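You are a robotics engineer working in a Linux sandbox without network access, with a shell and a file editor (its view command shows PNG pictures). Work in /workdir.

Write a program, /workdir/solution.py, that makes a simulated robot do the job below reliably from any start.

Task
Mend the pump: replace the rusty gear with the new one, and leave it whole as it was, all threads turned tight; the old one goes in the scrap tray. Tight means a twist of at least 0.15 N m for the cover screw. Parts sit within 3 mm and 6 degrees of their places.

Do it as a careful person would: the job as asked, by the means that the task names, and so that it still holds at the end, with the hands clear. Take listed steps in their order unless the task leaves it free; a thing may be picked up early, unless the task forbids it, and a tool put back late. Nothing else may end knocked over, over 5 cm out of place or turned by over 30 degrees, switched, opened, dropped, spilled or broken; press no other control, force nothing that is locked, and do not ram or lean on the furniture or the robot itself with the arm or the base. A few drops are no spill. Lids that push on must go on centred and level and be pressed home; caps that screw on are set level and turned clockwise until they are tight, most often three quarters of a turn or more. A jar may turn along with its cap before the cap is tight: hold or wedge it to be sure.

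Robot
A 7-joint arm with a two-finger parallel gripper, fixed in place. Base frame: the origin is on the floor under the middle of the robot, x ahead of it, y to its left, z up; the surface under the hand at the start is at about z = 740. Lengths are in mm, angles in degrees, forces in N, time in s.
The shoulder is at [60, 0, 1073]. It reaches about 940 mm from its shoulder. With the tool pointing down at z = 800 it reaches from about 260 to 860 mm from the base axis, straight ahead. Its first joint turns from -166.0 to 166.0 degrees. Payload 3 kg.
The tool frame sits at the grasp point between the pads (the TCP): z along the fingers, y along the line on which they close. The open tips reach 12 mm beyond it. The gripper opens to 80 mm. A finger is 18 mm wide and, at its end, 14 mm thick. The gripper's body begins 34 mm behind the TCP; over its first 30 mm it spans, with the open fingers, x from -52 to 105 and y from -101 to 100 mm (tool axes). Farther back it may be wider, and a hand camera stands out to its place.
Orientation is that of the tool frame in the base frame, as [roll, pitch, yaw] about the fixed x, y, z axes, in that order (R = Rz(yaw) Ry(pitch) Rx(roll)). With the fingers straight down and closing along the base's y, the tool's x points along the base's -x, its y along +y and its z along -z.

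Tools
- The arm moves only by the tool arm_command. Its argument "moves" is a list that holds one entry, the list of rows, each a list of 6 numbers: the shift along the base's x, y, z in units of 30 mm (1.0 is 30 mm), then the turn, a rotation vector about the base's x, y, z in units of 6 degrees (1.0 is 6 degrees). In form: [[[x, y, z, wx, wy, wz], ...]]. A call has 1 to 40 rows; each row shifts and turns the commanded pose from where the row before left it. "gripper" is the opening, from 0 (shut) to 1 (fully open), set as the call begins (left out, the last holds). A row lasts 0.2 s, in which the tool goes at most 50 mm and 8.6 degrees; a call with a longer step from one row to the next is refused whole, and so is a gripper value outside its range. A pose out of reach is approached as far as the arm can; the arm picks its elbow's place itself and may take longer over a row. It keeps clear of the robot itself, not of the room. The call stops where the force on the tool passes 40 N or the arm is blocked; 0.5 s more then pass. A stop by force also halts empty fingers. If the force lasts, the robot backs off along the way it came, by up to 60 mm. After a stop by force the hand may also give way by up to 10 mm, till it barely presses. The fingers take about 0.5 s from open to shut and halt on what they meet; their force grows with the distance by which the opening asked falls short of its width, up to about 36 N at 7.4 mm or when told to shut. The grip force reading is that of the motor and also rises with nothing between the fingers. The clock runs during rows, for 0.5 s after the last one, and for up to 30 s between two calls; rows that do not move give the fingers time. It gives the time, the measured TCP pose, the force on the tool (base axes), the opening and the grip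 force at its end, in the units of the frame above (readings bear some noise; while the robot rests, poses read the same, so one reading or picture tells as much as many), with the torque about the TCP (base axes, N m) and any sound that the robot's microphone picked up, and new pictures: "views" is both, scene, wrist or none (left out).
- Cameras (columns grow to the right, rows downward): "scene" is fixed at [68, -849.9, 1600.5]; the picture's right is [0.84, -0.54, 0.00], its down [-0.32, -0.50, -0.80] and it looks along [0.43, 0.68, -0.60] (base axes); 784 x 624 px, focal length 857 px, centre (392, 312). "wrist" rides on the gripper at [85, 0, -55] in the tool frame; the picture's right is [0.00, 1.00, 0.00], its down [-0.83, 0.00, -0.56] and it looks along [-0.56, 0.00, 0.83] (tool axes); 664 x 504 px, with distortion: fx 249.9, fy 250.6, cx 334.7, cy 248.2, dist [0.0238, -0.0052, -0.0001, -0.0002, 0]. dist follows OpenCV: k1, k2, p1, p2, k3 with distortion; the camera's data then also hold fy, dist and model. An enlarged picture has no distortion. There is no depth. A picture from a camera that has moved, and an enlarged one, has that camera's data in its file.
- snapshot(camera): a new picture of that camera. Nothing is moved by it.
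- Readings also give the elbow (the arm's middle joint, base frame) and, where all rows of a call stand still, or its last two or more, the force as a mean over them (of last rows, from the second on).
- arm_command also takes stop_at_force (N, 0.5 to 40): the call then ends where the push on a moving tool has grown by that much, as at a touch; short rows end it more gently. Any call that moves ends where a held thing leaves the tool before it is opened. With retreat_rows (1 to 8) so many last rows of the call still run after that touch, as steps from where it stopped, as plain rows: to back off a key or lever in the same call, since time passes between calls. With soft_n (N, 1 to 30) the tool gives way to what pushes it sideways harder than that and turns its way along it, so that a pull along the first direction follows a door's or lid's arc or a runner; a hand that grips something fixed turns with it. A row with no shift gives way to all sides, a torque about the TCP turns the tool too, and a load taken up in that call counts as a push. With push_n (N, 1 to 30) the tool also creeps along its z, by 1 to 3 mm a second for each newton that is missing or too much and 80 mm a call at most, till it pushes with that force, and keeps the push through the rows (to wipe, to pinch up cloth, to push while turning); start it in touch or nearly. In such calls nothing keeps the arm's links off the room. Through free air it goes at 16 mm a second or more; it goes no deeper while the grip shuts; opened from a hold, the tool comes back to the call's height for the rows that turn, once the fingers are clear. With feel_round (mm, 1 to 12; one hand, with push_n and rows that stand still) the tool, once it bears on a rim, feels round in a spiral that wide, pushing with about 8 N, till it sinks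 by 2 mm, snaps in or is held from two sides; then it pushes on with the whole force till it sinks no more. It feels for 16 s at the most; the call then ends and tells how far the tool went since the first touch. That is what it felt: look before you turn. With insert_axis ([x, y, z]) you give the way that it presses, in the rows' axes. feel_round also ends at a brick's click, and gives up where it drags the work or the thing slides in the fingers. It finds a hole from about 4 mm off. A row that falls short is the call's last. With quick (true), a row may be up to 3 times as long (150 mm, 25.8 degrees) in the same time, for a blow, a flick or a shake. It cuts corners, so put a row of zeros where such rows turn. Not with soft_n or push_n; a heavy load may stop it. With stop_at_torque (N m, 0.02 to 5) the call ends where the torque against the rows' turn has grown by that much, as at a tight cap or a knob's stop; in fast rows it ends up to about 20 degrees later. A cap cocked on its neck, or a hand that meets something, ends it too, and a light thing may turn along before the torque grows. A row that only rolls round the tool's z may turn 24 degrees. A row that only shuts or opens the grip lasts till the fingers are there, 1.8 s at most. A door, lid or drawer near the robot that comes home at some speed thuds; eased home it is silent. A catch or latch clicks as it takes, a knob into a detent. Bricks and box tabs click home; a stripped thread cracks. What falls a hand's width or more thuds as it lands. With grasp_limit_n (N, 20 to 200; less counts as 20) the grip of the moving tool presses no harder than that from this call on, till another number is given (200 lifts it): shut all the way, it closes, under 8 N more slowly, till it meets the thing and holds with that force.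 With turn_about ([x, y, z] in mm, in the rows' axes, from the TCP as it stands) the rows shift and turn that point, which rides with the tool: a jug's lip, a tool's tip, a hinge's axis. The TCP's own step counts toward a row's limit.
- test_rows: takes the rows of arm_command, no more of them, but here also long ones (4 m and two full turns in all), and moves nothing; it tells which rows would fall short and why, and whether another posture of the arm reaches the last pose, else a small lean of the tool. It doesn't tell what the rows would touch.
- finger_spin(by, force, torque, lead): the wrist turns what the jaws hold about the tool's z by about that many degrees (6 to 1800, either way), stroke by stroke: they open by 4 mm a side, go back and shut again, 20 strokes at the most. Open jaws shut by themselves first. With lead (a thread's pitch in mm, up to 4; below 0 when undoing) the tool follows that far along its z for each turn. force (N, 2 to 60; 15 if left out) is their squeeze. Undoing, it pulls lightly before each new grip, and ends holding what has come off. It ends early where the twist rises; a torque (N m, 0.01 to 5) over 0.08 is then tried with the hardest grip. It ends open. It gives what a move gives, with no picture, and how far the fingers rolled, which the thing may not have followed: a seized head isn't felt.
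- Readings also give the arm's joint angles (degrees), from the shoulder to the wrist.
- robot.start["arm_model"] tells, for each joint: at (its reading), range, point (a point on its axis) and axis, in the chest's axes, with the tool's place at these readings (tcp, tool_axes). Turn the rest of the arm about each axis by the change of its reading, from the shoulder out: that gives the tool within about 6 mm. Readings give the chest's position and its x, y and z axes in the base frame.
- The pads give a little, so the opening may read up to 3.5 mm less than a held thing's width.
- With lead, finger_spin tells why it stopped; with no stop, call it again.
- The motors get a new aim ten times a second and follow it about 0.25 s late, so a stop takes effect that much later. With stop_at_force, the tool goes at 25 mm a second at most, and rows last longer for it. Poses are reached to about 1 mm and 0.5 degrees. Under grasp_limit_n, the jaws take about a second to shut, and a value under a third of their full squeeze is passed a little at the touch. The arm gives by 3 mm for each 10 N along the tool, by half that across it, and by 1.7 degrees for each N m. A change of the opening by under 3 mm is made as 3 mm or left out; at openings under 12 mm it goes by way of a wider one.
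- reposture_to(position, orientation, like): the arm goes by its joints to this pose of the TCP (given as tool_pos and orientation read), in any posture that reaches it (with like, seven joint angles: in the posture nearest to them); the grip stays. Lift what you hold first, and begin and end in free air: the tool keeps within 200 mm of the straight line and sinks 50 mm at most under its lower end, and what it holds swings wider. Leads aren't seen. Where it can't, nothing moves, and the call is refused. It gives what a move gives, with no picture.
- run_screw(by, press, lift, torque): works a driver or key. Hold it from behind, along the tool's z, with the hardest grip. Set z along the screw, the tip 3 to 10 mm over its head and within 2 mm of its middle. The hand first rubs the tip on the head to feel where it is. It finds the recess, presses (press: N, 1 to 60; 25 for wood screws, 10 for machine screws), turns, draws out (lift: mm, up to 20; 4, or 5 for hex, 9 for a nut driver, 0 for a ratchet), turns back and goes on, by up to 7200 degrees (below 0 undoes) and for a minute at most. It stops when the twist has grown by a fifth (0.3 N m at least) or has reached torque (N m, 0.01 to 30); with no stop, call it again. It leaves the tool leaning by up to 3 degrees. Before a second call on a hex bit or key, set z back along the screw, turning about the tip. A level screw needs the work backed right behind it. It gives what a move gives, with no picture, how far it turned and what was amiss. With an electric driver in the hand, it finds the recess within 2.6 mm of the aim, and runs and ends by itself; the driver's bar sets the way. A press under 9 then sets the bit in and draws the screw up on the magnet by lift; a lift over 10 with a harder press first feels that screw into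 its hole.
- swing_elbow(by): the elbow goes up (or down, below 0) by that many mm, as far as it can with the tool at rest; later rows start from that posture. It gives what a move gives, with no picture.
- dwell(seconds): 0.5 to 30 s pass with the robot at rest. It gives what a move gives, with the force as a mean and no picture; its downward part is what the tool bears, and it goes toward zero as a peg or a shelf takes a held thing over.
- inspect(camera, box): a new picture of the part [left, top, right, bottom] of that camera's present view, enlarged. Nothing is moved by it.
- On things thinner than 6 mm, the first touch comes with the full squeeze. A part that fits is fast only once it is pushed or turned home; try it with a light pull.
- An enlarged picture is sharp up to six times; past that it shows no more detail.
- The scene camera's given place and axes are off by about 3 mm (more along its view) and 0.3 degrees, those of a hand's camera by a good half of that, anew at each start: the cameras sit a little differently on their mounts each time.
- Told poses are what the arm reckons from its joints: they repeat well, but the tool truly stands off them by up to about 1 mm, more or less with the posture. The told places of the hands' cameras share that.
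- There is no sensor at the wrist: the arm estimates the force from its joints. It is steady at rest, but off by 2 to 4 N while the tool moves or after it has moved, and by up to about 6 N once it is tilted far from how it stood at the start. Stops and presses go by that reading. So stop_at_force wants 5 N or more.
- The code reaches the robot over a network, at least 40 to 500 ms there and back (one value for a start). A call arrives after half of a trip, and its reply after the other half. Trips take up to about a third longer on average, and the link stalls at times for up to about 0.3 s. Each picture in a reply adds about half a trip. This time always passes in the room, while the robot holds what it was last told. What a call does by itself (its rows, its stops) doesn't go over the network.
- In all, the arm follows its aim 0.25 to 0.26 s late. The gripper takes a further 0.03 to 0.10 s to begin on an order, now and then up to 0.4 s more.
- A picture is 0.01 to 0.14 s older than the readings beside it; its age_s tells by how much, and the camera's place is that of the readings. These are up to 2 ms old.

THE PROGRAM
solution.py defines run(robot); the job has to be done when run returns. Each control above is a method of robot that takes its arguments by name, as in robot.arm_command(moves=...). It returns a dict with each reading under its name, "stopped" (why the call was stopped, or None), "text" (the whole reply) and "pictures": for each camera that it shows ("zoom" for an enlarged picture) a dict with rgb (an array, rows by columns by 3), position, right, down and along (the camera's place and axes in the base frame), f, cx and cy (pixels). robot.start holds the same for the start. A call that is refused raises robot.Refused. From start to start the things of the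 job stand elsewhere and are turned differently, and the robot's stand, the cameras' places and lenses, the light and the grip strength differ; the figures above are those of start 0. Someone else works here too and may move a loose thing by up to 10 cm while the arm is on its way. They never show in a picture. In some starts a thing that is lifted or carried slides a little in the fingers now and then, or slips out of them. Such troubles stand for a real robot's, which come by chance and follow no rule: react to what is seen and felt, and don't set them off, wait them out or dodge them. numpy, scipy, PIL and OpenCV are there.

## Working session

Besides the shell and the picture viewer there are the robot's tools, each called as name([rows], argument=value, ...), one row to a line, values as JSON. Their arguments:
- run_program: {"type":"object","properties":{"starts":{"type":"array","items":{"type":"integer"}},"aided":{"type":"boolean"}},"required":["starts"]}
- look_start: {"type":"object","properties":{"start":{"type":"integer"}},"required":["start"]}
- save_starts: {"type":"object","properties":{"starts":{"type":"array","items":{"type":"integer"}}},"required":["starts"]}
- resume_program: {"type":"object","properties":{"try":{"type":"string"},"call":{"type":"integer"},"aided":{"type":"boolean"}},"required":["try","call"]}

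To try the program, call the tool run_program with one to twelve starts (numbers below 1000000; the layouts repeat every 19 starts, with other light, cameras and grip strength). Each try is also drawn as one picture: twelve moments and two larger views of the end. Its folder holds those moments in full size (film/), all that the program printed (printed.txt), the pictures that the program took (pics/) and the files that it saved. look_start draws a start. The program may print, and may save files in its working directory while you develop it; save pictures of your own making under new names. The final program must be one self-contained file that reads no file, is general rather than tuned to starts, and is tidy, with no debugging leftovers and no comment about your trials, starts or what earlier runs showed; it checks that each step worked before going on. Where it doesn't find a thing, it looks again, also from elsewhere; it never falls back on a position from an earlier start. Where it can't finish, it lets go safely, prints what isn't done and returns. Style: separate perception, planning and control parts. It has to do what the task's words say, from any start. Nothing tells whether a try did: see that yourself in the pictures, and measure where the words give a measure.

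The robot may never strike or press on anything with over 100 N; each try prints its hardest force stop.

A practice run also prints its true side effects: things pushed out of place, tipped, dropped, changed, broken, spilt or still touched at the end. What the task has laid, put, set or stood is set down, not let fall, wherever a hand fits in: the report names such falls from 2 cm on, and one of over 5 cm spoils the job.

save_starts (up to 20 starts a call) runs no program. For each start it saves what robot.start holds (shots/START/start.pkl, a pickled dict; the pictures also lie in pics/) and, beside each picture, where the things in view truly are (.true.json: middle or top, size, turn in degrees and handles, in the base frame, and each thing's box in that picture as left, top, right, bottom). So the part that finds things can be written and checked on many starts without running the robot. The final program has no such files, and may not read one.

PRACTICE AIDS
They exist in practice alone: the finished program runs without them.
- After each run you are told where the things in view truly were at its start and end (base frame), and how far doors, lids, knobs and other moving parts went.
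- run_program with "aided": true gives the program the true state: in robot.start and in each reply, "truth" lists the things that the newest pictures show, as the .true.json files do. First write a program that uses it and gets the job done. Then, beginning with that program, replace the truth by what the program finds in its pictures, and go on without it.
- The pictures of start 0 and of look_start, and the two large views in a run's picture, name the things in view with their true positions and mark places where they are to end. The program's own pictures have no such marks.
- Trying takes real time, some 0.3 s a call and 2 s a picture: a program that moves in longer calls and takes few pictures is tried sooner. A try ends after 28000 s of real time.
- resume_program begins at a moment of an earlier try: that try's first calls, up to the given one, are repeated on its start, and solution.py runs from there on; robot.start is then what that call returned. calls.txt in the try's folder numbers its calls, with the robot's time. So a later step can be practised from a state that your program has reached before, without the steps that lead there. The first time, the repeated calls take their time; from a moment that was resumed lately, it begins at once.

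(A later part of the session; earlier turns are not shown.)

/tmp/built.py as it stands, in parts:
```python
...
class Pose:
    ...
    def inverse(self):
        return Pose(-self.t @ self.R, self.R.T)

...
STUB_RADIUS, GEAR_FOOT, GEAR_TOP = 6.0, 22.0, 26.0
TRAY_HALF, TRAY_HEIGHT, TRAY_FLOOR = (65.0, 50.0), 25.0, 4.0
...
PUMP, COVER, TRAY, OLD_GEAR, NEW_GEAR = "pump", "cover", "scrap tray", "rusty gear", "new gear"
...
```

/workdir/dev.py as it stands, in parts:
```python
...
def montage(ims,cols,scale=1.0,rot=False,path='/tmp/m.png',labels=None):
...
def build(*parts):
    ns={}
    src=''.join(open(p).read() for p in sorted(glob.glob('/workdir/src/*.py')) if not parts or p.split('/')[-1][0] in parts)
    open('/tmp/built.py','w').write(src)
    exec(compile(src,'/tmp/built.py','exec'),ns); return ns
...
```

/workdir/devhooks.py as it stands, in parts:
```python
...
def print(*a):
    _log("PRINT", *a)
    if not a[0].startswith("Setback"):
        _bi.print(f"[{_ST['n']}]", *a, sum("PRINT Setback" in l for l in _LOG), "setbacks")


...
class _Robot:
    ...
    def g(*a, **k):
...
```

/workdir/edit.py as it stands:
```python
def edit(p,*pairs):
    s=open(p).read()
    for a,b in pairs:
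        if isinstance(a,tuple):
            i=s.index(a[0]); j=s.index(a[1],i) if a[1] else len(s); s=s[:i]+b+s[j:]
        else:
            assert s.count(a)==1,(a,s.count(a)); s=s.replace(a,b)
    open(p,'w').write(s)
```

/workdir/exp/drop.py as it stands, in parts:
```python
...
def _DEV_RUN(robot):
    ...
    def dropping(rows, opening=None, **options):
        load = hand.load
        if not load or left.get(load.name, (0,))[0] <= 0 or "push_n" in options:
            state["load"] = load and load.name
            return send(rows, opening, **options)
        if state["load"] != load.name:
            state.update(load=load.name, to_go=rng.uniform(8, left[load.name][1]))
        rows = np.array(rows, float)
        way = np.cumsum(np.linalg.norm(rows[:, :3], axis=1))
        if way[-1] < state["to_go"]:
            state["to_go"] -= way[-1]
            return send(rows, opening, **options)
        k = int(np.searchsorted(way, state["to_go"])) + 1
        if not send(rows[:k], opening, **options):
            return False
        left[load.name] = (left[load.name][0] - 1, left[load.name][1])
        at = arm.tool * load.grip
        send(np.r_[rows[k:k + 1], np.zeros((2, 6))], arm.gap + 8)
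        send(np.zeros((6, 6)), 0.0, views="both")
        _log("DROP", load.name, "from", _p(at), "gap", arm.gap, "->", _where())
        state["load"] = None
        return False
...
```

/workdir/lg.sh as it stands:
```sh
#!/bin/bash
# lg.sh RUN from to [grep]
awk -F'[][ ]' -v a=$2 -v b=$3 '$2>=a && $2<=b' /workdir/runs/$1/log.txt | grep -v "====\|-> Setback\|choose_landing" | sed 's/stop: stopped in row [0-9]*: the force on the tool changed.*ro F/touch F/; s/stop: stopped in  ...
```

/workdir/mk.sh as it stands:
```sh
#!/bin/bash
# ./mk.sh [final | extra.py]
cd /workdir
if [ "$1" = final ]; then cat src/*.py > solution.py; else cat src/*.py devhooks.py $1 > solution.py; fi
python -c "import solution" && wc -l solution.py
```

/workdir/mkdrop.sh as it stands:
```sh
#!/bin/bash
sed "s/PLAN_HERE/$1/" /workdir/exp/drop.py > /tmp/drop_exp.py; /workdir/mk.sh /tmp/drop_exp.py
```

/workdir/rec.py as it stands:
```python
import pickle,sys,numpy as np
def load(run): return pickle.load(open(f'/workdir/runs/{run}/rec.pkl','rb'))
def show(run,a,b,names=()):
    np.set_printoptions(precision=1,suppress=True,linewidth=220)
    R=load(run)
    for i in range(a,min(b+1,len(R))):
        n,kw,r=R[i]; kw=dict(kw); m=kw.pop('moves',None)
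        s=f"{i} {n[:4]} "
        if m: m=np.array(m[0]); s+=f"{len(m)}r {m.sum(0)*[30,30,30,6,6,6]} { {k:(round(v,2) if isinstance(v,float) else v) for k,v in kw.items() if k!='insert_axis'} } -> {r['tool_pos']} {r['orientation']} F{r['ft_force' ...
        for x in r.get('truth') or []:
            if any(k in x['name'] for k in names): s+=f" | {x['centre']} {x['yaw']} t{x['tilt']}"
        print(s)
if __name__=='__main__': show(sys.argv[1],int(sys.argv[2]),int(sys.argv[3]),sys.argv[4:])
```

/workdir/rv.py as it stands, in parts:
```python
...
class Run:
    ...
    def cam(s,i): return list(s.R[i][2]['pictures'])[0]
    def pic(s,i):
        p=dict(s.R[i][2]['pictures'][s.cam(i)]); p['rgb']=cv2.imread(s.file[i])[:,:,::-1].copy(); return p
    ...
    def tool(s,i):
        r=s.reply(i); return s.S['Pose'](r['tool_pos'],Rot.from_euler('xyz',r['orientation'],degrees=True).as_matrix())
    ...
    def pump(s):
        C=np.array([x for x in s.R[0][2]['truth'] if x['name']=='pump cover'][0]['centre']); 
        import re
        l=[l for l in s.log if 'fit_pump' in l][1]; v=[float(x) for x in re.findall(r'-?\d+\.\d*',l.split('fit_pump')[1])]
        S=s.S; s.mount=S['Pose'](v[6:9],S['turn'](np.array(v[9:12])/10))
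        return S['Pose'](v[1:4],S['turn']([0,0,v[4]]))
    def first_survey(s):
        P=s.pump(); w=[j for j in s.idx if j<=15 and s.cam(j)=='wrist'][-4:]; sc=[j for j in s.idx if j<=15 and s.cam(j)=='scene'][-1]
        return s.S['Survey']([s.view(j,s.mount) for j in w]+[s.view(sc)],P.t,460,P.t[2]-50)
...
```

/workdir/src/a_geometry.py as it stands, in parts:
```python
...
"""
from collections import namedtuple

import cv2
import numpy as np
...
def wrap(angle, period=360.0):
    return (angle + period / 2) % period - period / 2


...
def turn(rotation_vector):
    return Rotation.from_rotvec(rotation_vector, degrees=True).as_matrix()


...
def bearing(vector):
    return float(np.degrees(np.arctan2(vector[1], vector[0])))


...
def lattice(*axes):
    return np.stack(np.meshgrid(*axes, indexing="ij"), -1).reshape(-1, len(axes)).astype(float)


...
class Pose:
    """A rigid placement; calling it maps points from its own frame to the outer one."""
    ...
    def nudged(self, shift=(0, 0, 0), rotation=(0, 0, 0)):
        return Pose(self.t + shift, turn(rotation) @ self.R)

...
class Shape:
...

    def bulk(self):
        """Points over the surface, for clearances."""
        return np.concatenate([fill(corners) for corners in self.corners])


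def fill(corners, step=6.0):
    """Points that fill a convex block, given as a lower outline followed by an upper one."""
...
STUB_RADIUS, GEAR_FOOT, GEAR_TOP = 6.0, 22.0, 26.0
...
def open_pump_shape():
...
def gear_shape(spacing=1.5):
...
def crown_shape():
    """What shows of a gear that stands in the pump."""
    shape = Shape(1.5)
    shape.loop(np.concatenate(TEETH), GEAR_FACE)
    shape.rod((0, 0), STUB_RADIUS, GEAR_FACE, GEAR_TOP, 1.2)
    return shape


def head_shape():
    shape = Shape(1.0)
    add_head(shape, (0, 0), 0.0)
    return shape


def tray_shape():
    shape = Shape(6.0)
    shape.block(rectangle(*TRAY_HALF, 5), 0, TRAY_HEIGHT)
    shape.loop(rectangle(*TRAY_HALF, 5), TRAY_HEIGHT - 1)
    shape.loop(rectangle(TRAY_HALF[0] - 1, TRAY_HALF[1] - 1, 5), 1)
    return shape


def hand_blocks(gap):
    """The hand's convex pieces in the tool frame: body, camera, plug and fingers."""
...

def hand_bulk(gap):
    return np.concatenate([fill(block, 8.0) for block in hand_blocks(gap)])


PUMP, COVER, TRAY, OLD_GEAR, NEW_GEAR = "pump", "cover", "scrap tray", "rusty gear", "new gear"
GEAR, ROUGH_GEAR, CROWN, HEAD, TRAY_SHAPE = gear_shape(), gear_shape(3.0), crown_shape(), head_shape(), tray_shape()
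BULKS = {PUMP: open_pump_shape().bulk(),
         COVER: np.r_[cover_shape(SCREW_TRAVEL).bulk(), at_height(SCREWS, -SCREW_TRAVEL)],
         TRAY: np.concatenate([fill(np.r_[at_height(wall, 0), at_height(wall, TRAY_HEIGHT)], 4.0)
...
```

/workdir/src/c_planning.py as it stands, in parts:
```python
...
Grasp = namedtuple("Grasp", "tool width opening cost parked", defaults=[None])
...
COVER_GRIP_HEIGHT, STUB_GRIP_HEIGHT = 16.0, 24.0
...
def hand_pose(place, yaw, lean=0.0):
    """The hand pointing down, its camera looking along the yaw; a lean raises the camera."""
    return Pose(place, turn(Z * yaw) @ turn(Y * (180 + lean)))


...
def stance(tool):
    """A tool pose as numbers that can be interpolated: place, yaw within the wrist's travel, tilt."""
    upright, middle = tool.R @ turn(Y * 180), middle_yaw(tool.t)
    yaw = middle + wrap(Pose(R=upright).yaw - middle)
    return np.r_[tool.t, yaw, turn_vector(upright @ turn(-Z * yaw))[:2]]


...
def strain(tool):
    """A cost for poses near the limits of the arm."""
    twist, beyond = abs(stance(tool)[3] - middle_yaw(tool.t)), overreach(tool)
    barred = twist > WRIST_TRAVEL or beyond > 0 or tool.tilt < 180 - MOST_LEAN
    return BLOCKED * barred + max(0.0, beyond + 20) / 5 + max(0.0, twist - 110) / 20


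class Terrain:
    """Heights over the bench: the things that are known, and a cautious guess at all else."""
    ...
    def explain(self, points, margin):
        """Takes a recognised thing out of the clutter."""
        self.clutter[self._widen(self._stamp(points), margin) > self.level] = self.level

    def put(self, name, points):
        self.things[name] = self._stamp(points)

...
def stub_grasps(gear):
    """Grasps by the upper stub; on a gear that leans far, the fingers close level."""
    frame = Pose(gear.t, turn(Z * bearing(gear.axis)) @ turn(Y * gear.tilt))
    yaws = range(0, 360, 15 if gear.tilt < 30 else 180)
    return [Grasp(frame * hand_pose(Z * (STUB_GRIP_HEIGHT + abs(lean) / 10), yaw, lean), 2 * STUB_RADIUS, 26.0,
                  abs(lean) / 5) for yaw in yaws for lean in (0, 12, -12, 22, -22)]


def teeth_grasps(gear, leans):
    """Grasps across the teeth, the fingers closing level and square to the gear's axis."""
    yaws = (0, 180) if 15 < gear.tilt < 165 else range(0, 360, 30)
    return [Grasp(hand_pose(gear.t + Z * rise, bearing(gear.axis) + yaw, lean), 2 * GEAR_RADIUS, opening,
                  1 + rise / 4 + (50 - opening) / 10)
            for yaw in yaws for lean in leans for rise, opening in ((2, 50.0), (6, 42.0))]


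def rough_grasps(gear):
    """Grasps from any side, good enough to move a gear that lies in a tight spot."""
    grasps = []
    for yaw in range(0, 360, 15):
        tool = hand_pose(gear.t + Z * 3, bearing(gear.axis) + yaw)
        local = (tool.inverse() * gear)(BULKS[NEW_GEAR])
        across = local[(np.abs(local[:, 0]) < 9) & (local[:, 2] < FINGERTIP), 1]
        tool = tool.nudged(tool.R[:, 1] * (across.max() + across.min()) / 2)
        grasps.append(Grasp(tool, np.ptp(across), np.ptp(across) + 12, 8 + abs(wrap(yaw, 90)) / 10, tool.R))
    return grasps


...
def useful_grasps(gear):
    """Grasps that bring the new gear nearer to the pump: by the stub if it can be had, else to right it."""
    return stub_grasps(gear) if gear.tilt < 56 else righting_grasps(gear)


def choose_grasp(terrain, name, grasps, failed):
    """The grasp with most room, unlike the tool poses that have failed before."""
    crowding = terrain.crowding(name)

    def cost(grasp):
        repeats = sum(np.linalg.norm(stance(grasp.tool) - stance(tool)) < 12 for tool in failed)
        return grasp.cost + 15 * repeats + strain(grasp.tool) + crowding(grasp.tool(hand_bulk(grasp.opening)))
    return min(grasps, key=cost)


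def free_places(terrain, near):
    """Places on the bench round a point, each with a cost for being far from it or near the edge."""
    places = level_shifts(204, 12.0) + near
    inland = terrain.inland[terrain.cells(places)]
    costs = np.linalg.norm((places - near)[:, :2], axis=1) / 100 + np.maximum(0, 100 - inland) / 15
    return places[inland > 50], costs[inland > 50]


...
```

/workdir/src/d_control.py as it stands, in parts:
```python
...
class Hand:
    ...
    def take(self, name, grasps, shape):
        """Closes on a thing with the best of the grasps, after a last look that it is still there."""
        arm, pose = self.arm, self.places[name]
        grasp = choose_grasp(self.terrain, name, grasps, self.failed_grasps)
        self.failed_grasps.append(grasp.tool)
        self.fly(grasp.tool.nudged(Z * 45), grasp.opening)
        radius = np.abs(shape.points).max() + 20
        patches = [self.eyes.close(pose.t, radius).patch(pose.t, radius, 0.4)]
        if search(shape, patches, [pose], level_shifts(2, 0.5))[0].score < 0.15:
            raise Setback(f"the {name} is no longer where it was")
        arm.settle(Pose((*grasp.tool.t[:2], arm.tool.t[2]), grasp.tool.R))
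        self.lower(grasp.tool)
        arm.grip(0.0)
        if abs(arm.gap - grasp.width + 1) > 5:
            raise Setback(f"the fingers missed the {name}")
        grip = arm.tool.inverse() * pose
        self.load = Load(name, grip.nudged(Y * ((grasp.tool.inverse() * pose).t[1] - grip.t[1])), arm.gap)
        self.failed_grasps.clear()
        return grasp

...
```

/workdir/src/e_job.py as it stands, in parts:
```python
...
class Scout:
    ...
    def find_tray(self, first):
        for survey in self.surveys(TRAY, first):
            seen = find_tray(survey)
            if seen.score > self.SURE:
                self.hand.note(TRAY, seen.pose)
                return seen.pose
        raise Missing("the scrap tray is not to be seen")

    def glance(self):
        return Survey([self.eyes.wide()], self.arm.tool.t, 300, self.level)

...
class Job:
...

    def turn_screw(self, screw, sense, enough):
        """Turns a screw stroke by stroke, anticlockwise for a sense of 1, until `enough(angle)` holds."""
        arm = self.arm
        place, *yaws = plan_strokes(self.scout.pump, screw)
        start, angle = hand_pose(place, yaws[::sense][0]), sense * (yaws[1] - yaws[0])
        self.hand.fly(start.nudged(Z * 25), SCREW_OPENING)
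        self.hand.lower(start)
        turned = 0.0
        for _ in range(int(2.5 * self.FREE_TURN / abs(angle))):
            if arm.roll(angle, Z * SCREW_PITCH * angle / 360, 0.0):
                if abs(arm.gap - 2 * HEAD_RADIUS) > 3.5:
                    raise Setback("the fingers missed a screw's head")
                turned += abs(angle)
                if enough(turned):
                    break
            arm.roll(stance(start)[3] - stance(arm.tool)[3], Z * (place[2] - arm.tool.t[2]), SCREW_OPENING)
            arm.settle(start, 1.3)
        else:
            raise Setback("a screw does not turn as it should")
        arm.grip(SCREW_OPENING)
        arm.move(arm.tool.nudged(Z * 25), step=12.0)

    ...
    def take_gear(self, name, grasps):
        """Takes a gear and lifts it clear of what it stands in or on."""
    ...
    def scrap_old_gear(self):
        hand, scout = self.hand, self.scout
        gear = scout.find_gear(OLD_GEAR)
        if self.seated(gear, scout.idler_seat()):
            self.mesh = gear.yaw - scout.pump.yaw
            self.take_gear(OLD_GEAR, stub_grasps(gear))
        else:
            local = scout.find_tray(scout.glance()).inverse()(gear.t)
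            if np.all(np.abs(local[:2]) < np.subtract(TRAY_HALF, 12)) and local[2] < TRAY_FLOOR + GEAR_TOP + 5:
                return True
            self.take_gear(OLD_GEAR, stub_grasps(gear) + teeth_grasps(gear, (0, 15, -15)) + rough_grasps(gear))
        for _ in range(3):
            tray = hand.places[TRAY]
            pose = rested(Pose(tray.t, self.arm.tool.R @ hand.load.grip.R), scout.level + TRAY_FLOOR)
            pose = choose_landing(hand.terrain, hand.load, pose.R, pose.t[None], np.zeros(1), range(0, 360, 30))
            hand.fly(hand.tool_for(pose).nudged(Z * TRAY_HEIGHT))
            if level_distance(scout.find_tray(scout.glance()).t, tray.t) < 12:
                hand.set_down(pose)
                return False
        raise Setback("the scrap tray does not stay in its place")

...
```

```bash
cd /workdir; grep -n "DROP\|take \|Setback:\|LIMIT\|limit" runs/024_start73/log.txt | cut -c1-220 | head -40; echo; grep -n "DROP\|take \|Setback:" runs/024_start74/log.txt | cut -c1-220 | head -50
```

```text
18:[161 349s] take cover P[ 0.1  0.1 15.9] yaw 90.0 tilt 0.1 width 58 gap 58.0 cost 0.0 
29:[184 389s] take rusty gear P[ -0.4 -15.1  13.8] yaw 86.8 tilt 0.1 width 12 gap 11.2 cost 0.0 
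32:[188 396s] DROP rusty gear from P[ -0.5 -15.3  48.1] yaw 14.1 tilt 0.1 gap 0.0 -> pump cover P[-102.   86.  -41.] t0; rusty gear P[  2. -14.   6.] t40
34:[188 396s] PRINT Setback: the rusty gear slipped out of the fingers.
41:[209 445s] take -> Setback something is in the way
43:[209 445s] PRINT Setback: something is in the way.
50:[230 495s] take -> Setback something is in the way
52:[230 495s] PRINT Setback: something is in the way.
58:[242 526s] take -> Setback something is in the way
60:[242 526s] PRINT Setback: something is in the way.
66:[267 578s]   stop: stopped in row 1: the force on the tool passed its limit at 40 N (the readings are from after the stop); the c F [1.5, 0.3, -0.6] gap 51.6
67:[268 579s] take -> Setback the arm does not reach its goal
69:[268 579s] PRINT Setback: the arm does not reach its goal.
76:[291 628s] take -> Setback something is in the way
78:[291 628s] PRINT Setback: something is in the way.
85:[312 677s] take -> Setback something is in the way
87:[312 677s] PRINT Setback: something is in the way.
94:[334 726s] take -> Setback something is in the way
96:[334 726s] PRINT Setback: something is in the way.
103:[355 770s] take -> Setback something is in the way
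105:[355 770s] PRINT Setback: something is in the way.
111:[368 805s] take -> Setback something is in the way
113:[368 805s] PRINT Setback: something is in the way.
119:[393 857s] take -> Setback the arm does not reach its goal
121:[393 857s] PRINT Setback: the arm does not reach its goal.
127:[405 895s] take -> Setback something is in the way
129:[405 895s] PRINT Setback: something is in the way.
134:[417 931s]   stop: stopped in row 14: the force on the tool passed its limit at 40 N (the readings are from after the stop); the  F [0.7, 0.4, -0.4] gap 51.9
135:[417 931s] take -> Setback something is in the way
137:[417 931s] PRINT Setback: something is in the way.
144:[438 980s] take -> Setback something is in the way
146:[438 980s] PRINT Setback: something is in the way.
153:[460 1030s] take -> Setback something is in the way
155:[460 1030s] PRINT Setback: something is in the way.
161:[472 1066s] take -> Setback something is in the way
163:[472 1066s] PRINT Setback: something is in the way.

20:[157 343s] take cover P[ 0.3  0.  16. ] yaw 90.0 tilt 0.2 width 58 gap 58.1 cost 0.0 
24:[158 345s] PRINT Setback: the cover slipped out of the fingers.
36:[215 460s] take cover P[ 0.2  0.  15.9] yaw 90.0 tilt 0.2 width 58 gap 58.1 cost 0.0 
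47:[239 502s] take rusty gear P[  0.3 -15.4  13.7] yaw 109.9 tilt 1.2 width 12 gap 11.6 cost 0.0 
50:[243 510s] DROP rusty gear from P[ -3.7 -25.4  45.5] yaw 13.7 tilt 1.3 gap 0.0 -> new gear P[-50.  82. -27.] t0; pump cover P[109. -59. -41.] t0; rusty gear P[  1. -14.   5.] t40
52:[243 510s] PRINT Setback: the rusty gear slipped out of the fingers.
58:[257 541s] take -> Setback something is in the way
60:[257 541s] PRINT Setback: something is in the way.
66:[273 577s] take rusty gear P[  0.5 -15.3  10.7] yaw 65.9 tilt 0.0 width 35 gap 33.7 cost 3.3 
81:[301 627s] take new gear P[-49.1  81.9  -4.2] yaw -49.4 tilt 0.2 width 12 gap 11.6 cost 0.0 
85:[308 641s] DROP new gear from P[  0.2 -15.1  22.5] yaw 133.4 tilt 0.5 gap 0.0 -> new gear P[ -2. -13.   5.] t41; pump cover P[109. -59. -41.] t0; rusty gear P[ -60. -152.  -27.] t46
87:[308 641s] PRINT Setback: the new gear slipped out of the fingers.
92:[319 671s] take -> Setback something is in the way
94:[319 671s] PRINT Setback: something is in the way.
99:[330 701s] take -> Setback something is in the way
101:[330 701s] PRINT Setback: something is in the way.
106:[341 731s] take -> Setback something is in the way
108:[341 731s] PRINT Setback: something is in the way.
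113:[355 764s] take -> Setback something is in the way
115:[355 764s] PRINT Setback: something is in the way.
120:[366 796s] take -> Setback something is in the way
122:[366 796s] PRINT Setback: something is in the way.
129:[402 878s] take -> Setback something is in the way
131:[402 878s] PRINT Setback: something is in the way.
136:[413 908s] take -> Setback something is in the way
138:[413 908s] PRINT Setback: something is in the way.
143:[425 940s] take -> Setback something is in the way
145:[425 940s] PRINT Setback: something is in the way.
150:[436 968s] take -> Setback something is in the way
152:[436 968s] PRINT Setback: something is in the way.
157:[447 1000s] take -> Setback something is in the way
159:[447 1000s] PRINT Setback: something is in the way.
164:[458 1038s] take -> Setback something is in the way
166:[458 1038s] PRINT Setback: something is in the way.
171:[469 1075s] take -> Setback something is in the way
173:[469 1075s] PRINT Setback: something is in the way.
178:[480 1106s] take -> Setback something is in the way
180:[480 1106s] PRINT Setback: something is in the way.
185:[491 1138s] take -> Setback something is in the way
187:[491 1138s] PRINT Setback: something is in the way.
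192:[502 1179s] take -> Setback something is in the way
194:[502 1179s] PRINT Setback: something is in the way.
```

```bash
cd /workdir; cat > /tmp/a.py <<'E'
import rv,dev,numpy as np
np.set_printoptions(precision=1,suppress=True,linewidth=200)
S=dev.build()
for run,ends in (('024_start73',(209,230,242,267,291,312,334)),('024_start74',(257,273,319,330,341,355,366))):
    r=rv.Run(run,S); P=r.pump()
    print([l[:120] for l in r.log if 'fit_propped' in l][:6])
    for e in ends:
        for i in range(e-4,e+1):
            n,k,q=r.R[i]
            if n=='arm_command' and 'stop_at_force' in k:
                t=P.inverse()*r.tool(i); u=S['Pose'](t.t,t.R@S['turn'](S['Y']*180))
                print(run,i,t.t,'yaw',round(u.yaw),'axis',t.axis,'gap',q['finger_gap'],'F',P.R.T@np.array(q['ft_force']),'want dz',np.array(k['moves'][0]).sum(0)[2]*30,'from',(P.inverse()*r.tool(i-1)).t[2])
r=rv.Run('024_start73',S)
i=[j for j in r.idx if 188<j<=209 and r.cam(j)=='zoom']
dev.montage([r.pic(j)['rgb'] for j in i[-4:]],2,0.8)
E
python /tmp/a.py; sed -n 17,36p runs/024_start74/log.txt | cut -c1-200
```

```text
['[196 408s] fit_propped_gear 0.52 P[ -0.1 -15.5   5. ] yaw 31.8 tilt 39.6 (15c)', '[217 457s] fit_propped_gear 0.56 P[ -0.5 -15.3   4.9] yaw 31.2 tilt 39.0 (12c)', '[238 506s] fit_propped_gear 0.53 P[ -0.5 -15.3   4.7] yaw 32.0 tilt 39.6 (10c)', '[250 537s] fit_propped_gear 0.50 P[ -0.5 -15.3   4.8] yaw 31.1 tilt 39.3 (11c)', '[276 590s] fit_propped_gear 0.47 P[ -0.5 -15.2   4.6] yaw 32.0 tilt 39.8 (10c)', '[299 640s] fit_propped_gear 0.57 P[ -0.3 -15.3   4.5] yaw 31.7 tilt 40.3 (13c)']
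024_start73 209 [ 16.5 -11.7  52.6] yaw 15 axis [-0.5 -0.1 -0.9] gap 25.6 F [ 1.1 -0.8 -0.6] want dz -43.80758870207546 from 68.19999999999993
024_start73 230 [  0.6 -16.1  11.6] yaw 106 axis [ 0.  0. -1.] gap 51.6 F [ 0.8 -0.6  1.9] want dz -46.3759765731038 from 54.299999999999955
024_start73 242 [ -0.6 -15.1  11.8] yaw 91 axis [ 0. -0. -1.] gap 51.6 F [1.6 0.1 0.2] want dz -45.00720917943318 from 52.69999999999993
024_start73 265 [  0.6 -15.   11.9] yaw -73 axis [-0.  0. -1.] gap 51.6 F [-0.1 -0.5  6.4] want dz -43.448697589244944 from 51.19999999999993
024_start73 291 [ 14.9 -11.   54.1] yaw -164 axis [-0.4 -0.1 -0.9] gap 25.9 F [ 0.8 -0.4  0.8] want dz -44.003762850430796 from 68.0
024_start73 312 [ -0.5 -15.3  11.7] yaw -89 axis [-0.  0. -1.] gap 51.9 F [ 1.4 -0.4 -1.1] want dz -45.42451407431451 from 52.89999999999998
024_start73 334 [  0.1 -15.6  11.8] yaw 76 axis [-0. -0. -1.] gap 51.9 F [-0.1 -0.8  0.5] want dz -44.54636927977924 from 52.0
['[251 521s] fit_propped_gear 0.49 P[  0.7 -15.2   4.4] yaw 76.9 tilt 40.2 (10c)', '[265 552s] fit_propped_gear 0.48 P[  0.5 -15.3   4.7] yaw 77.9 tilt 39.6 (12c)', '[316 652s] fit_propped_gear 0.47 P[ -0.2 -15.    4.9] yaw 136.0 tilt 41.5 (12c)', '[327 682s] fit_propped_gear 0.41 P[ -0.1 -15.    4.7] yaw 136.5 tilt 40.6 (12c)', '[338 712s] fit_propped_gear 0.43 P[ -0.  -14.9   4.5] yaw 136.8 tilt 40.2 (11c)', '[349 742s] fit_propped_gear 0.39 P[ -0.1 -15.3   4.8] yaw -73.0 tilt 138.5 (10c)']
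024_start74 257 [  0.3 -15.3  13.5] yaw 66 axis [ 0.1  0.2 -1. ] gap 42.2 F [ 1.8 -0.8  3. ] want dz -52.60345260131839 from 63.0
024_start74 269 [  1.1 -14.9  11.7] yaw 66 axis [ 0. -0. -1.] gap 42.2 F [2.3 1.6 1.9] want dz -54.10404280649003 from 64.80000000000007
024_start74 319 [  0.2 -14.8  11.5] yaw -59 axis [-0.  0. -1.] gap 45.9 F [ 1.  -0.6  2.1] want dz -57.27678944331181 from 65.20000000000005
024_start74 330 [  0.6 -15.2  11.7] yaw 122 axis [-0. -0. -1.] gap 45.9 F [ 1.8 -0.9  1.1] want dz -57.75686255674475 from 65.40000000000009
024_start74 341 [ -1.  -14.4  11.9] yaw 93 axis [ 0. -0. -1.] gap 51.0 F [ 0.1 -0.1  3. ] want dz -44.038445588401714 from 51.5
024_start74 355 [  0.1 -15.2  11.8] yaw 107 axis [-0. -0. -1.] gap 50.0 F [1.  1.1 1.1] want dz -46.767419816108706 from 54.60000000000002
024_start74 366 [ -1.  -15.6  11.6] yaw -74 axis [-0.  0. -1.] gap 49.0 F [1.7 1.  0.9] want dz -44.79741438429005 from 52.5
[114 263s]   stop: stopped in row 1: the force on the tool passed its limit at 40 N (the readings are from after the stop); the c F [1.3, 1.8, 1.4] gap 11.6
[151 332s] tug 3.0 
[153 335s] turn_screw 3 1 undone 1540 
[157 343s] take cover P[ 0.3  0.  16. ] yaw 90.0 tilt 0.2 width 58 gap 58.1 cost 0.0 
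[158 345s]   stop: stopped in row 8: the held thing left the tool; the commanded pose is now the measured one F [1.0, 2.8, -1.8] gap 0.0
[158 345s] lift -> Setback the cover slipped out of the fingers
[158 345s] take_cover_off -> Setback the cover slipped out of the fingers
[158 345s] PRINT Setback: the cover slipped out of the fingers.
[166 357s] fit_cover 0.09 P[-8.5  3.7 25.9] yaw -2.1 tilt 1.1 
[181 386s] fit_cover 0.82 P[ 0.3  0.  -0.1] yaw 0.0 tilt 0.2 
[181 386s] find_cover  | true@181 P[-0.8  0.1  9.2] yaw -45.0 tilt 0 (8c)
[186 399s] tug 3.1 
[188 402s] turn_screw 0 1 undone 1740 
[193 415s] tug 4.0 
[195 418s] turn_screw 2 1 undone 1650 
[202 434s] tug 3.4 
[204 437s] turn_screw 1 1 undone 1740 
[209 448s] tug 3.4 
[211 451s] turn_screw 3 1 undone 1650 
[215 460s] take cover P[ 0.2  0.  15.9] yaw 90.0 tilt 0.2 width 58 gap 58.1 cost 0.0 
```

View /tmp/m.png

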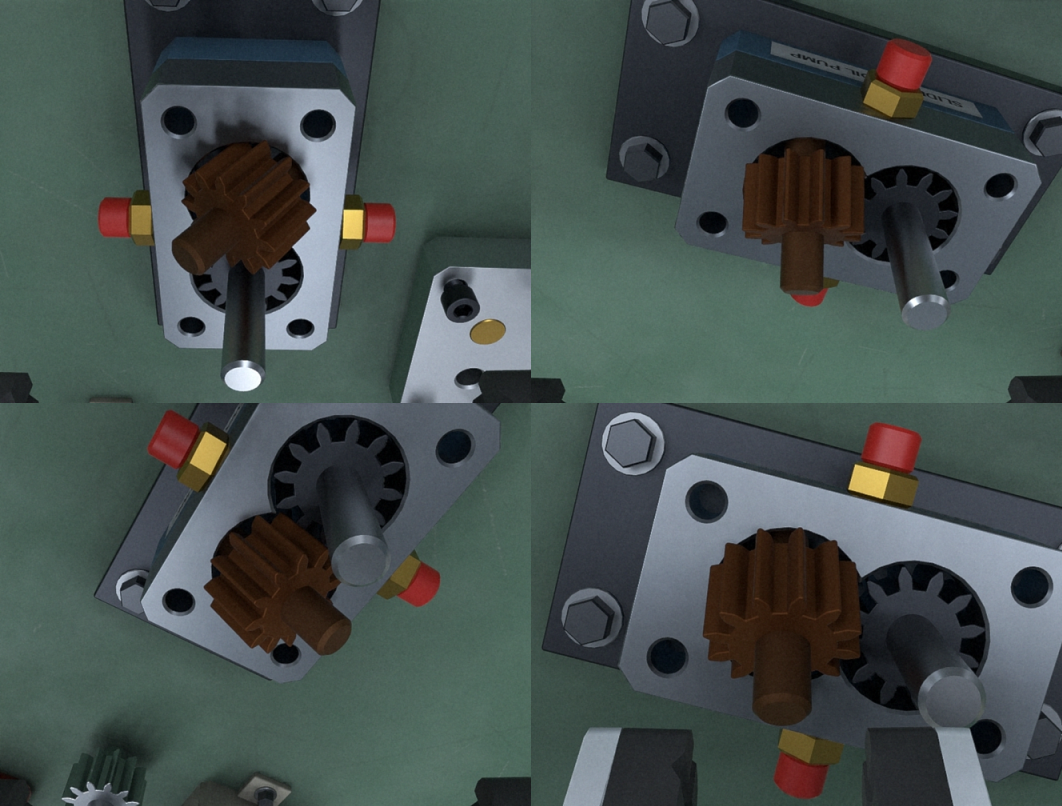

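```bash
cd /workdir; cat > /tmp/e.py <<'E'
from edit import edit
edit('src/a_geometry.py',
('''    def bulk(self):
        """Points over the surface, for clearances."""
''','''    def depth(self, points):
        """How deep the points reach into the part; below zero they all stay clear of it."""
        return max((limits - points @ normals.T).min(1).max() for normals, limits in self.blocks)

    def bulk(self):
        """Points over the surface, for clearances."""
'''),
('''    return np.concatenate([fill(block, 8.0) for block in hand_blocks(gap)])
''','''    return np.concatenate([fill(block, 8.0) for block in hand_blocks(gap)])


def finger_bulk(gap):
    return np.concatenate([fill(block, 3.0) for block in hand_blocks(gap)[3:]])
'''),
('''GEAR, ROUGH_GEAR, CROWN, HEAD, TRAY_SHAPE = gear_shape(), gear_shape(3.0), crown_shape(), head_shape(), tray_shape()
BULKS = {PUMP: open_pump_shape().bulk(),
''','''GEAR, ROUGH_GEAR, CROWN, HEAD = gear_shape(), gear_shape(3.0), crown_shape(), head_shape()
OPEN_PUMP, TRAY_SHAPE = open_pump_shape(), tray_shape()
BULKS = {PUMP: OPEN_PUMP.bulk(),
'''),
('from collections import namedtuple\n','from collections import namedtuple\nfrom functools import lru_cache\n'),
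('def hand_bulk(gap):','@lru_cache(maxsize=256)\ndef hand_bulk(gap):'),
('def finger_bulk(gap):','@lru_cache(maxsize=256)\ndef finger_bulk(gap):'),
)
edit('src/c_planning.py',
(('    return [Grasp(frame * hand_pose(Z * (STUB_GRIP','def teeth_grasps'),'''    return [Grasp(frame * hand_pose(Z * (STUB_GRIP_HEIGHT + abs(lean) / 10), yaw, lean), 2 * STUB_RADIUS, opening,
                  abs(lean) / 5 + (26 - opening) / 2)
            for yaw in yaws for lean in (0, 12, -12, 22, -22) for opening in (26.0, 18.0)]


'''),
('for rise, opening in ((2, 50.0), (6, 42.0))]','for rise, opening in ((2, 50.0), (6, 42.0), (10, 42.0))]'),
('''    for yaw in range(0, 360, 15):
        tool = hand_pose(gear.t + Z * 3, bearing(gear.axis) + yaw)
''','''    for yaw, rise in lattice(range(0, 360, 15), (3, 9)):
        tool = hand_pose(gear.t + Z * rise, bearing(gear.axis) + yaw)
'''),
('''        grasps.append(Grasp(tool, np.ptp(across), np.ptp(across) + 12, 8 + abs(wrap(yaw, 90)) / 10, tool.R))
''','''        width = round(np.ptp(across))
        grasps.append(Grasp(tool, width, width + 10, 7 + rise / 3 + abs(wrap(yaw, 90)) / 10, tool.R))
'''),
(('def choose_grasp(','def free_places'),'''def choose_grasp(terrain, pump, name, grasps, failed):
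    """The grasp with most room, unlike the tool poses that have failed before."""
    crowding = terrain.crowding(name)

    def cost(grasp):
        repeats = sum(np.linalg.norm(stance(grasp.tool) - stance(tool)) < 12 for tool in failed)
        graze = max(0.0, 1.5 + OPEN_PUMP.depth((pump.inverse() * grasp.tool)(finger_bulk(grasp.opening))))
        room = crowding(grasp.tool(hand_bulk(grasp.opening)))
        return grasp.cost + 15 * repeats + 15 * graze + strain(grasp.tool) + room
    return min(grasps, key=cost)


'''))
edit('src/d_control.py',('choose_grasp(self.terrain, name,','choose_grasp(self.terrain, self.places[PUMP], name,'))
E
python /tmp/e.py; cat > /tmp/a.py <<'E'
import rv,dev,numpy as np,time
np.set_printoptions(precision=1,suppress=True,linewidth=200)
S=dev.build(); globals().update({k:v for k,v in S.items() if k[0]!='_' and k not in('run',)})
r=rv.Run('024_start73',S); P=r.pump(); sv=r.first_survey()
T=Terrain(sv); T.explain(P(BULKS[PUMP]),28.); T.put(PUMP,P(BULKS[PUMP]))
def show(g,gear):
    t=P.inverse()*g.tool; u=Pose(t.t,t.R@turn(Y*180))
    d=OPEN_PUMP.depth(t(finger_bulk(g.opening)))
    dg=max(GEAR.depth((gear.inverse()*g.tool.nudged(Z*h))(finger_bulk(g.opening))) for h in (0,3,6,10,15,20))
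    return f"{t.t} yaw {u.yaw:4.0f} tilt {u.tilt:2.0f} w{g.width:.0f}/{g.opening:.0f} pump {d:.1f} gear {dg:.1f} room {T.crowding(NEW_GEAR)(g.tool(hand_bulk(g.opening))):.1f} {'P' if g.parked is not None else ''}"
for tilt,z in ((0,-10),(20,0),(40,5),(75,6)):
  for h in (range(-90,91,30) if tilt else [0]):
    gear=P*Pose((0,-15,z),turn(Z*h)@turn(Y*tilt))
    t0=time.time()
    a=choose_grasp(T,P,NEW_GEAR,useful_grasps(gear)+rough_grasps(gear),[])
    b=choose_grasp(T,P,NEW_GEAR,stub_grasps(gear) + teeth_grasps(gear, (0, 15, -15))+rough_grasps(gear),[])
    print(tilt,h,show(a,gear),'|',show(b,gear) if b.tool.t.tolist()!=a.tool.t.tolist() else '=',f'{time.time()-t0:.1f}s')
E
python /tmp/a.py
```

```text
0 0 [  0. -15.  14.] yaw   90 tilt  0 w12/26 pump -2.3 gear -2.3 room 2.0  | = 1.4s
20 -90 [  0.  -23.2  22.6] yaw   90 tilt 20 w12/26 pump -8.5 gear -2.3 room 0.0  | = 1.0s
20 -60 [  4.1 -22.1  22.6] yaw  105 tilt 20 w12/26 pump -6.2 gear -2.3 room 0.0  | = 0.8s
20 -30 [  7.1 -19.1  22.6] yaw  105 tilt 20 w12/26 pump -2.9 gear -2.3 room 0.1  | = 0.8s
20 0 [  8.2 -15.   22.6] yaw  -60 tilt 20 w12/26 pump -2.0 gear -2.3 room 0.3  | = 0.8s
20 30 [  7.1 -10.9  22.6] yaw  105 tilt 20 w12/26 pump -1.9 gear -2.3 room 0.4  | = 0.9s
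20 60 [ 4.1 -7.9 22.6] yaw  105 tilt 20 w12/26 pump -2.9 gear -2.3 room 0.5  | = 1.0s
20 90 [ 0.  -6.8 22.6] yaw   90 tilt 20 w12/26 pump -8.5 gear -2.3 room 0.7  | = 0.8s
40 -90 [  0.  -31.2  24.3] yaw   90 tilt 28 w12/26 pump -9.8 gear -1.9 room 0.0  | = 0.2s
40 -60 [  8.1 -29.   24.3] yaw  -60 tilt 28 w12/26 pump -9.8 gear -1.9 room 0.0  | = 0.2s
40 -30 [ 14.  -23.1  24.3] yaw  -30 tilt 28 w12/26 pump -9.8 gear -1.9 room 0.2  | = 0.2s
40 0 [ 16.2 -15.   24.3] yaw    0 tilt 28 w12/18 pump -1.8 gear -1.9 room 1.8  | = 0.3s
40 30 [  0.4 -14.8  14. ] yaw  -60 tilt  0 w40/50 pump -2.3 gear -3.8 room 1.3 P | = 0.3s
40 60 [  0. -15.  14.] yaw   60 tilt  0 w35/45 pump -2.3 gear -5.5 room 1.5 P | [  0. -15.  15.] yaw   60 tilt  0 w35/42 pump -3.3 gear -4.0 room 0.3  0.3s
40 90 [ 0.   1.2 24.3] yaw   90 tilt 28 w12/26 pump -7.4 gear -1.9 room 1.3  | = 0.3s
75 -90 [  0. -15.  16.] yaw   90 tilt 15 w35/42 pump -2.4 gear -4.0 room 0.2 P | = 0.4s
75 -60 [  0. -15.  16.] yaw  -60 tilt 15 w35/42 pump -2.4 gear -4.0 room 0.6 P | = 0.3s
75 -30 [  1.7 -16.   15. ] yaw   60 tilt  0 w47/57 pump -3.3 gear -4.4 room 0.2 P | = 0.3s
75 0 [  1.9 -15.   15. ] yaw   90 tilt  0 w47/57 pump -3.3 gear -4.4 room 0.0 P | = 0.3s
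75 30 [  1.7 -14.   15. ] yaw  -60 tilt  0 w47/57 pump -3.3 gear -4.4 room 0.1 P | = 0.3s
75 60 [  0. -15.  16.] yaw   60 tilt 15 w35/42 pump -2.4 gear -4.0 room 0.6 P | = 0.3s
75 90 [  0. -15.  16.] yaw   90 tilt 15 w35/42 pump -2.4 gear -4.0 room 0.3 P | = 0.3s
```

```bash
cd /workdir; grep -l "left the tool" runs/*/log.txt | wc -l; for f in runs/0{1,2}*/log.txt; do grep -H "left the tool" $f | cut -c1-120; done; ./lg.sh 024_start81 225 262; python rec.py 024_start81 234 240 "new gear" | cut -c1-260; python rec.py 024_start74 156 159 "pump cover"| cut -c1-260; grep -h fit_held runs/02[1-4]*/log.txt | awk '{ $1=""; $2=""; print }' | python -c "
import sys,re
for l in sys.stdin:
    v=[float(x) for x in re.findall(r'-?\d+\.\d*',l)]
    if max(map(abs,v[1:4]))>1.5 or max(map(abs,v[4:7]))>3: print(l.strip())
" | head -30
```

```text
2
runs/024_start74/log.txt:[158 345s]   stop: stopped in row 8: the held thing left the tool; the commanded pose is now th
runs/024_start81/log.txt:[239 562s]   stop: stopped in row 5: the held thing left the tool; the commanded pose is now th
[225] fit_resting_gear 0.54 P[ -33.7 -178.3 -27.5] yaw 162.0 tilt 44.9 
[225] find_gear rusty gear | true@225 P[ -33.9 -176.1 -26.8] yaw 36.0 tilt 46 
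[226] find_tray 0.90 P[ -31.6 -175.8 -50. ] yaw 0.8 tilt 0.0 
[232] fit_resting_gear 0.50 P[117.8 -89.1 -28.4] yaw -5.5 tilt 0.5 
[232] find_gear new gear | true@232 P[118.1 -87.7 -26.8] yaw 10.0 tilt 0 
[237] take new gear P[117.7 -89.1 -4.4] yaw -4.8 tilt 0.5 width 12 gap 11.3 cost 0.0 
[238] lift True z 795.3 
[239] stop: stopped in row 5: the held thing left the tool; the commanded pose is now the measured one F [0.5, 1.2, -0.8] gap 0.0
[239] PRINT Setback: the new gear slipped out of the fingers.
[247] fit_resting_gear 0.12 P[ 63.1 -75.1 -33.7] yaw 8.1 tilt 124.5 
[247] fit_propped_gear 0.10 P[ 74.6 -81.8 -32.2] yaw -36.2 tilt 88.3 
[262] fit_resting_gear 0.49 P[ 78.7 -97.1 -31.4] yaw -175.1 tilt 44.8 
[262] find_gear new gear | true@262 P[ 77.8 -95.5 -30.8] yaw -122.0 tilt 46 
234 insp  | [576.0, 521.0, 764.0] 10.0 t0
235 arm_ 1r [ 0.5 -0.8  0.  -0.3  0.   0. ] {} -> [577.2, 519.6, 830.4] [179.9, 0.2, -139.8] F[0.2, 0.7, 0.3] gap 25.7  | [576.0, 521.0, 764.0] 10.0 t0
236 arm_ 12r [ -0.5   0.1 -44.    0.2  -0.1  -0.1] {'stop_at_force': 9.0} -> [576.2, 519.7, 786.8] [179.7, 0.6, -139.8] F[2.2, 0.3, -1.3] gap 25.7  | [576.0, 521.0, 764.0] 10.0 t0
237 arm_ 1r [0. 0. 0. 0. 0. 0.] {'gripper': 0.0} -> [576.3, 519.7, 787.0] [179.7, 0.6, -139.8] F[2.2, 0.1, -1.2] gap 11.3  | [577.0, 521.0, 764.0] 9.0 t1
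238 arm_ 5r [0. 0. 8. 0. 0. 0.] {'stop_at_force': 22.0} -> [576.0, 519.7, 795.3] [179.6, 0.6, -139.8] F[2.7, 1.0, -4.2] gap 11.3  | [576.0, 521.0, 772.0] 9.0 t1
239 arm_ 5r [-50.3 -11.6  10.3  -0.3  -0.2  30. ] {} -> [530.1, 508.3, 803.2] [-179.7, 0.6, -111.6] F[0.5, 1.2, -0.8] gap 0.0 stopped in row 5: the held thing left the tool; th | [590.0, 488.0, 760.0] 28.0 t46
240 arm_ 1r [0. 0. 0. 0. 0. 0.] {'gripper': 0.23} -> [529.8, 508.5, 802.8] [-179.8, 0.5, -111.6] F[0.4, 1.5, -0.2] gap 18.1  | [586.0, 509.0, 760.0] 142.0 t46
156 arm_ 12r [ -0.1   0.  -44.7   0.3  -0.1  -0.2] {'stop_at_force': 9.0} -> [431.0, 430.7, 806.4] [-179.7, 0.0, -45.0] F[0.8, -0.8, 1.5] gap 74.1  | [430.0, 430.0, 800.0] -45.0 t0
157 arm_ 1r [0. 0. 0. 0. 0. 0.] {'gripper': 0.0} -> [430.6, 430.2, 806.2] [-179.6, 0.0, -44.9] F[-0.7, -0.8, 1.5] gap 58.1  | [430.0, 430.0, 800.0] -45.0 t0
158 arm_ 14r [ 0.  0. 52.  0.  0.  0.] {'stop_at_force': 22.0} -> [430.8, 431.1, 839.7] [-179.4, 0.0, -45.3] F[1.0, 2.8, -1.8] gap 0.0 stopped in row 8: the held thing left the tool; th | [430.0, 430.0, 800.0] -45.0 t0
159 arm_ 1r [0. 0. 0. 0. 0. 0.] {'gripper': 0.23} -> [430.8, 431.1, 839.4] [-179.4, 0.0, -45.4] F[0.6, 4.1, -1.7] gap 18.0  | [430.0, 430.0, 800.0] -45.0 t0
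fit_held 0.29 moved [ 2.2 -0. -0.8] turned [-0.2 1.9 0.2]
fit_held 0.22 moved [-3.2 0.5 0.6] turned [ 0.2 3.5 -1.2]
fit_held 0.37 moved [ 1.7 -0.2 1.5] turned [ 0. 12.9 -0.4]
fit_held 0.16 moved [-8.6 -0.3 3.8] turned [ -0.1 -24. -0.4]
fit_held 0.39 moved [-2.3 0.2 -1.8] turned [ -0. -10.7 1.5]
fit_held 0.29 moved [-3.1 0.3 2.4] turned [ 0.2 -2.3 -0.6]
fit_held 0.55 moved [-2.5 -0.8 1. ] turned [-0.3 0. -0.4]
fit_held 0.57 moved [-2.2 -0.8 0.3] turned [-0.3 1.8 0.3]
fit_held 0.57 moved [-1.6 -0.7 0.4] turned [-0.3 2. -0.1]
fit_held 0.25 moved [ 4.8 -0.4 7.5] turned [-0. -0.6 -0.3]
fit_held 0.59 moved [-2. -0.7 0.7] turned [-0.2 2.4 -0.2]
fit_held 0.54 moved [-1.8 -0.9 0.5] turned [-0.3 -0.2 -0.1]
fit_held 0.55 moved [-1.9 -0.8 0.4] turned [-0.4 -0.4 0.1]
fit_held 0.53 moved [-1.9 -1. 0.5] turned [-0.4 -0.6 -0.1]
fit_held 0.16 moved [ 1.8 -0.1 2.6] turned [ 0.1 10.3 -1.3]
fit_held 0.62 moved [-2.3 -0.7 1.8] turned [-0.1 -2.5 -0.7]
fit_held 0.36 moved [-2.4 0.3 1.5] turned [-0.1 0.1 0.8]
fit_held 0.48 moved [ 2.5 -0.6 -1.8] turned [-0.1 2.4 0.1]
fit_held 0.58 moved [-3.7 -0.5 0.4] turned [ 0.3 -0.7 -0.6]
fit_held 0.44 moved [ 3.4 -0.3 -2.2] turned [ 0.1 9.3 -0.4]
fit_held 0.37 moved [-4.3 0.4 1.8] turned [ 0.1 -0.5 0.2]
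fit_held 0.67 moved [-1.6 0.8 0.7] turned [-0.2 2.8 -0.4]
```

```bash
cd /workdir; grep -n "finger_bulk\|def depth" src/*.py | head; cat > /tmp/e.py <<'E'
from edit import edit
edit('src/e_job.py',
(('        else:\n            local = scout.find_tray','        for _ in range(3):\n            tray'),
'''        elif self.in_tray(gear):
            return True
        else:
            self.take_gear(OLD_GEAR, stub_grasps(gear) + teeth_grasps(gear, (0, 15, -15)) + rough_grasps(gear))
'''),
('''    def turn_screw(self''','''    def in_tray(self, gear):
        if gear.t[2] > self.scout.level + TRAY_FLOOR + GEAR_TOP + 5:
            return False
        local = self.scout.find_tray(self.scout.glance()).inverse()(gear.t)
        return np.all(np.abs(local[:2]) < np.subtract(TRAY_HALF, 12))

    def turn_screw(self'''))
edit('exp/drop.py',
('''        if state["load"] != load.name:
            state.update(load=load.name, to_go=rng.uniform(8, left[load.name][1]))
''','''        if state["load"] != load.name:
            state["load"] = load.name
            state["carries"] = state.get("carries", []) + [load.name]
            skip = len(left[load.name]) > 2 and state["carries"].count(load.name) == 1 and rng.random() < 0.5
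            state["to_go"] = 1e9 if skip else rng.uniform(8, left[load.name][1])
'''),
('left[load.name] = (left[load.name][0] - 1, left[load.name][1])','left[load.name] = (left[load.name][0] - 1, *left[load.name][1:])'))
E
python /tmp/e.py; ./mkdrop.sh "{COVER: (1, 230, 1), OLD_GEAR: (1, 55)}"
```

```text
src/a_geometry.py:164:    def depth(self, points):
src/a_geometry.py:307:def finger_bulk(gap):
src/c_planning.py:214:        graze = max(0.0, 1.5 + OPEN_PUMP.depth((pump.inverse() * grasp.tool)(finger_bulk(grasp.opening))))
1716 solution.py
```

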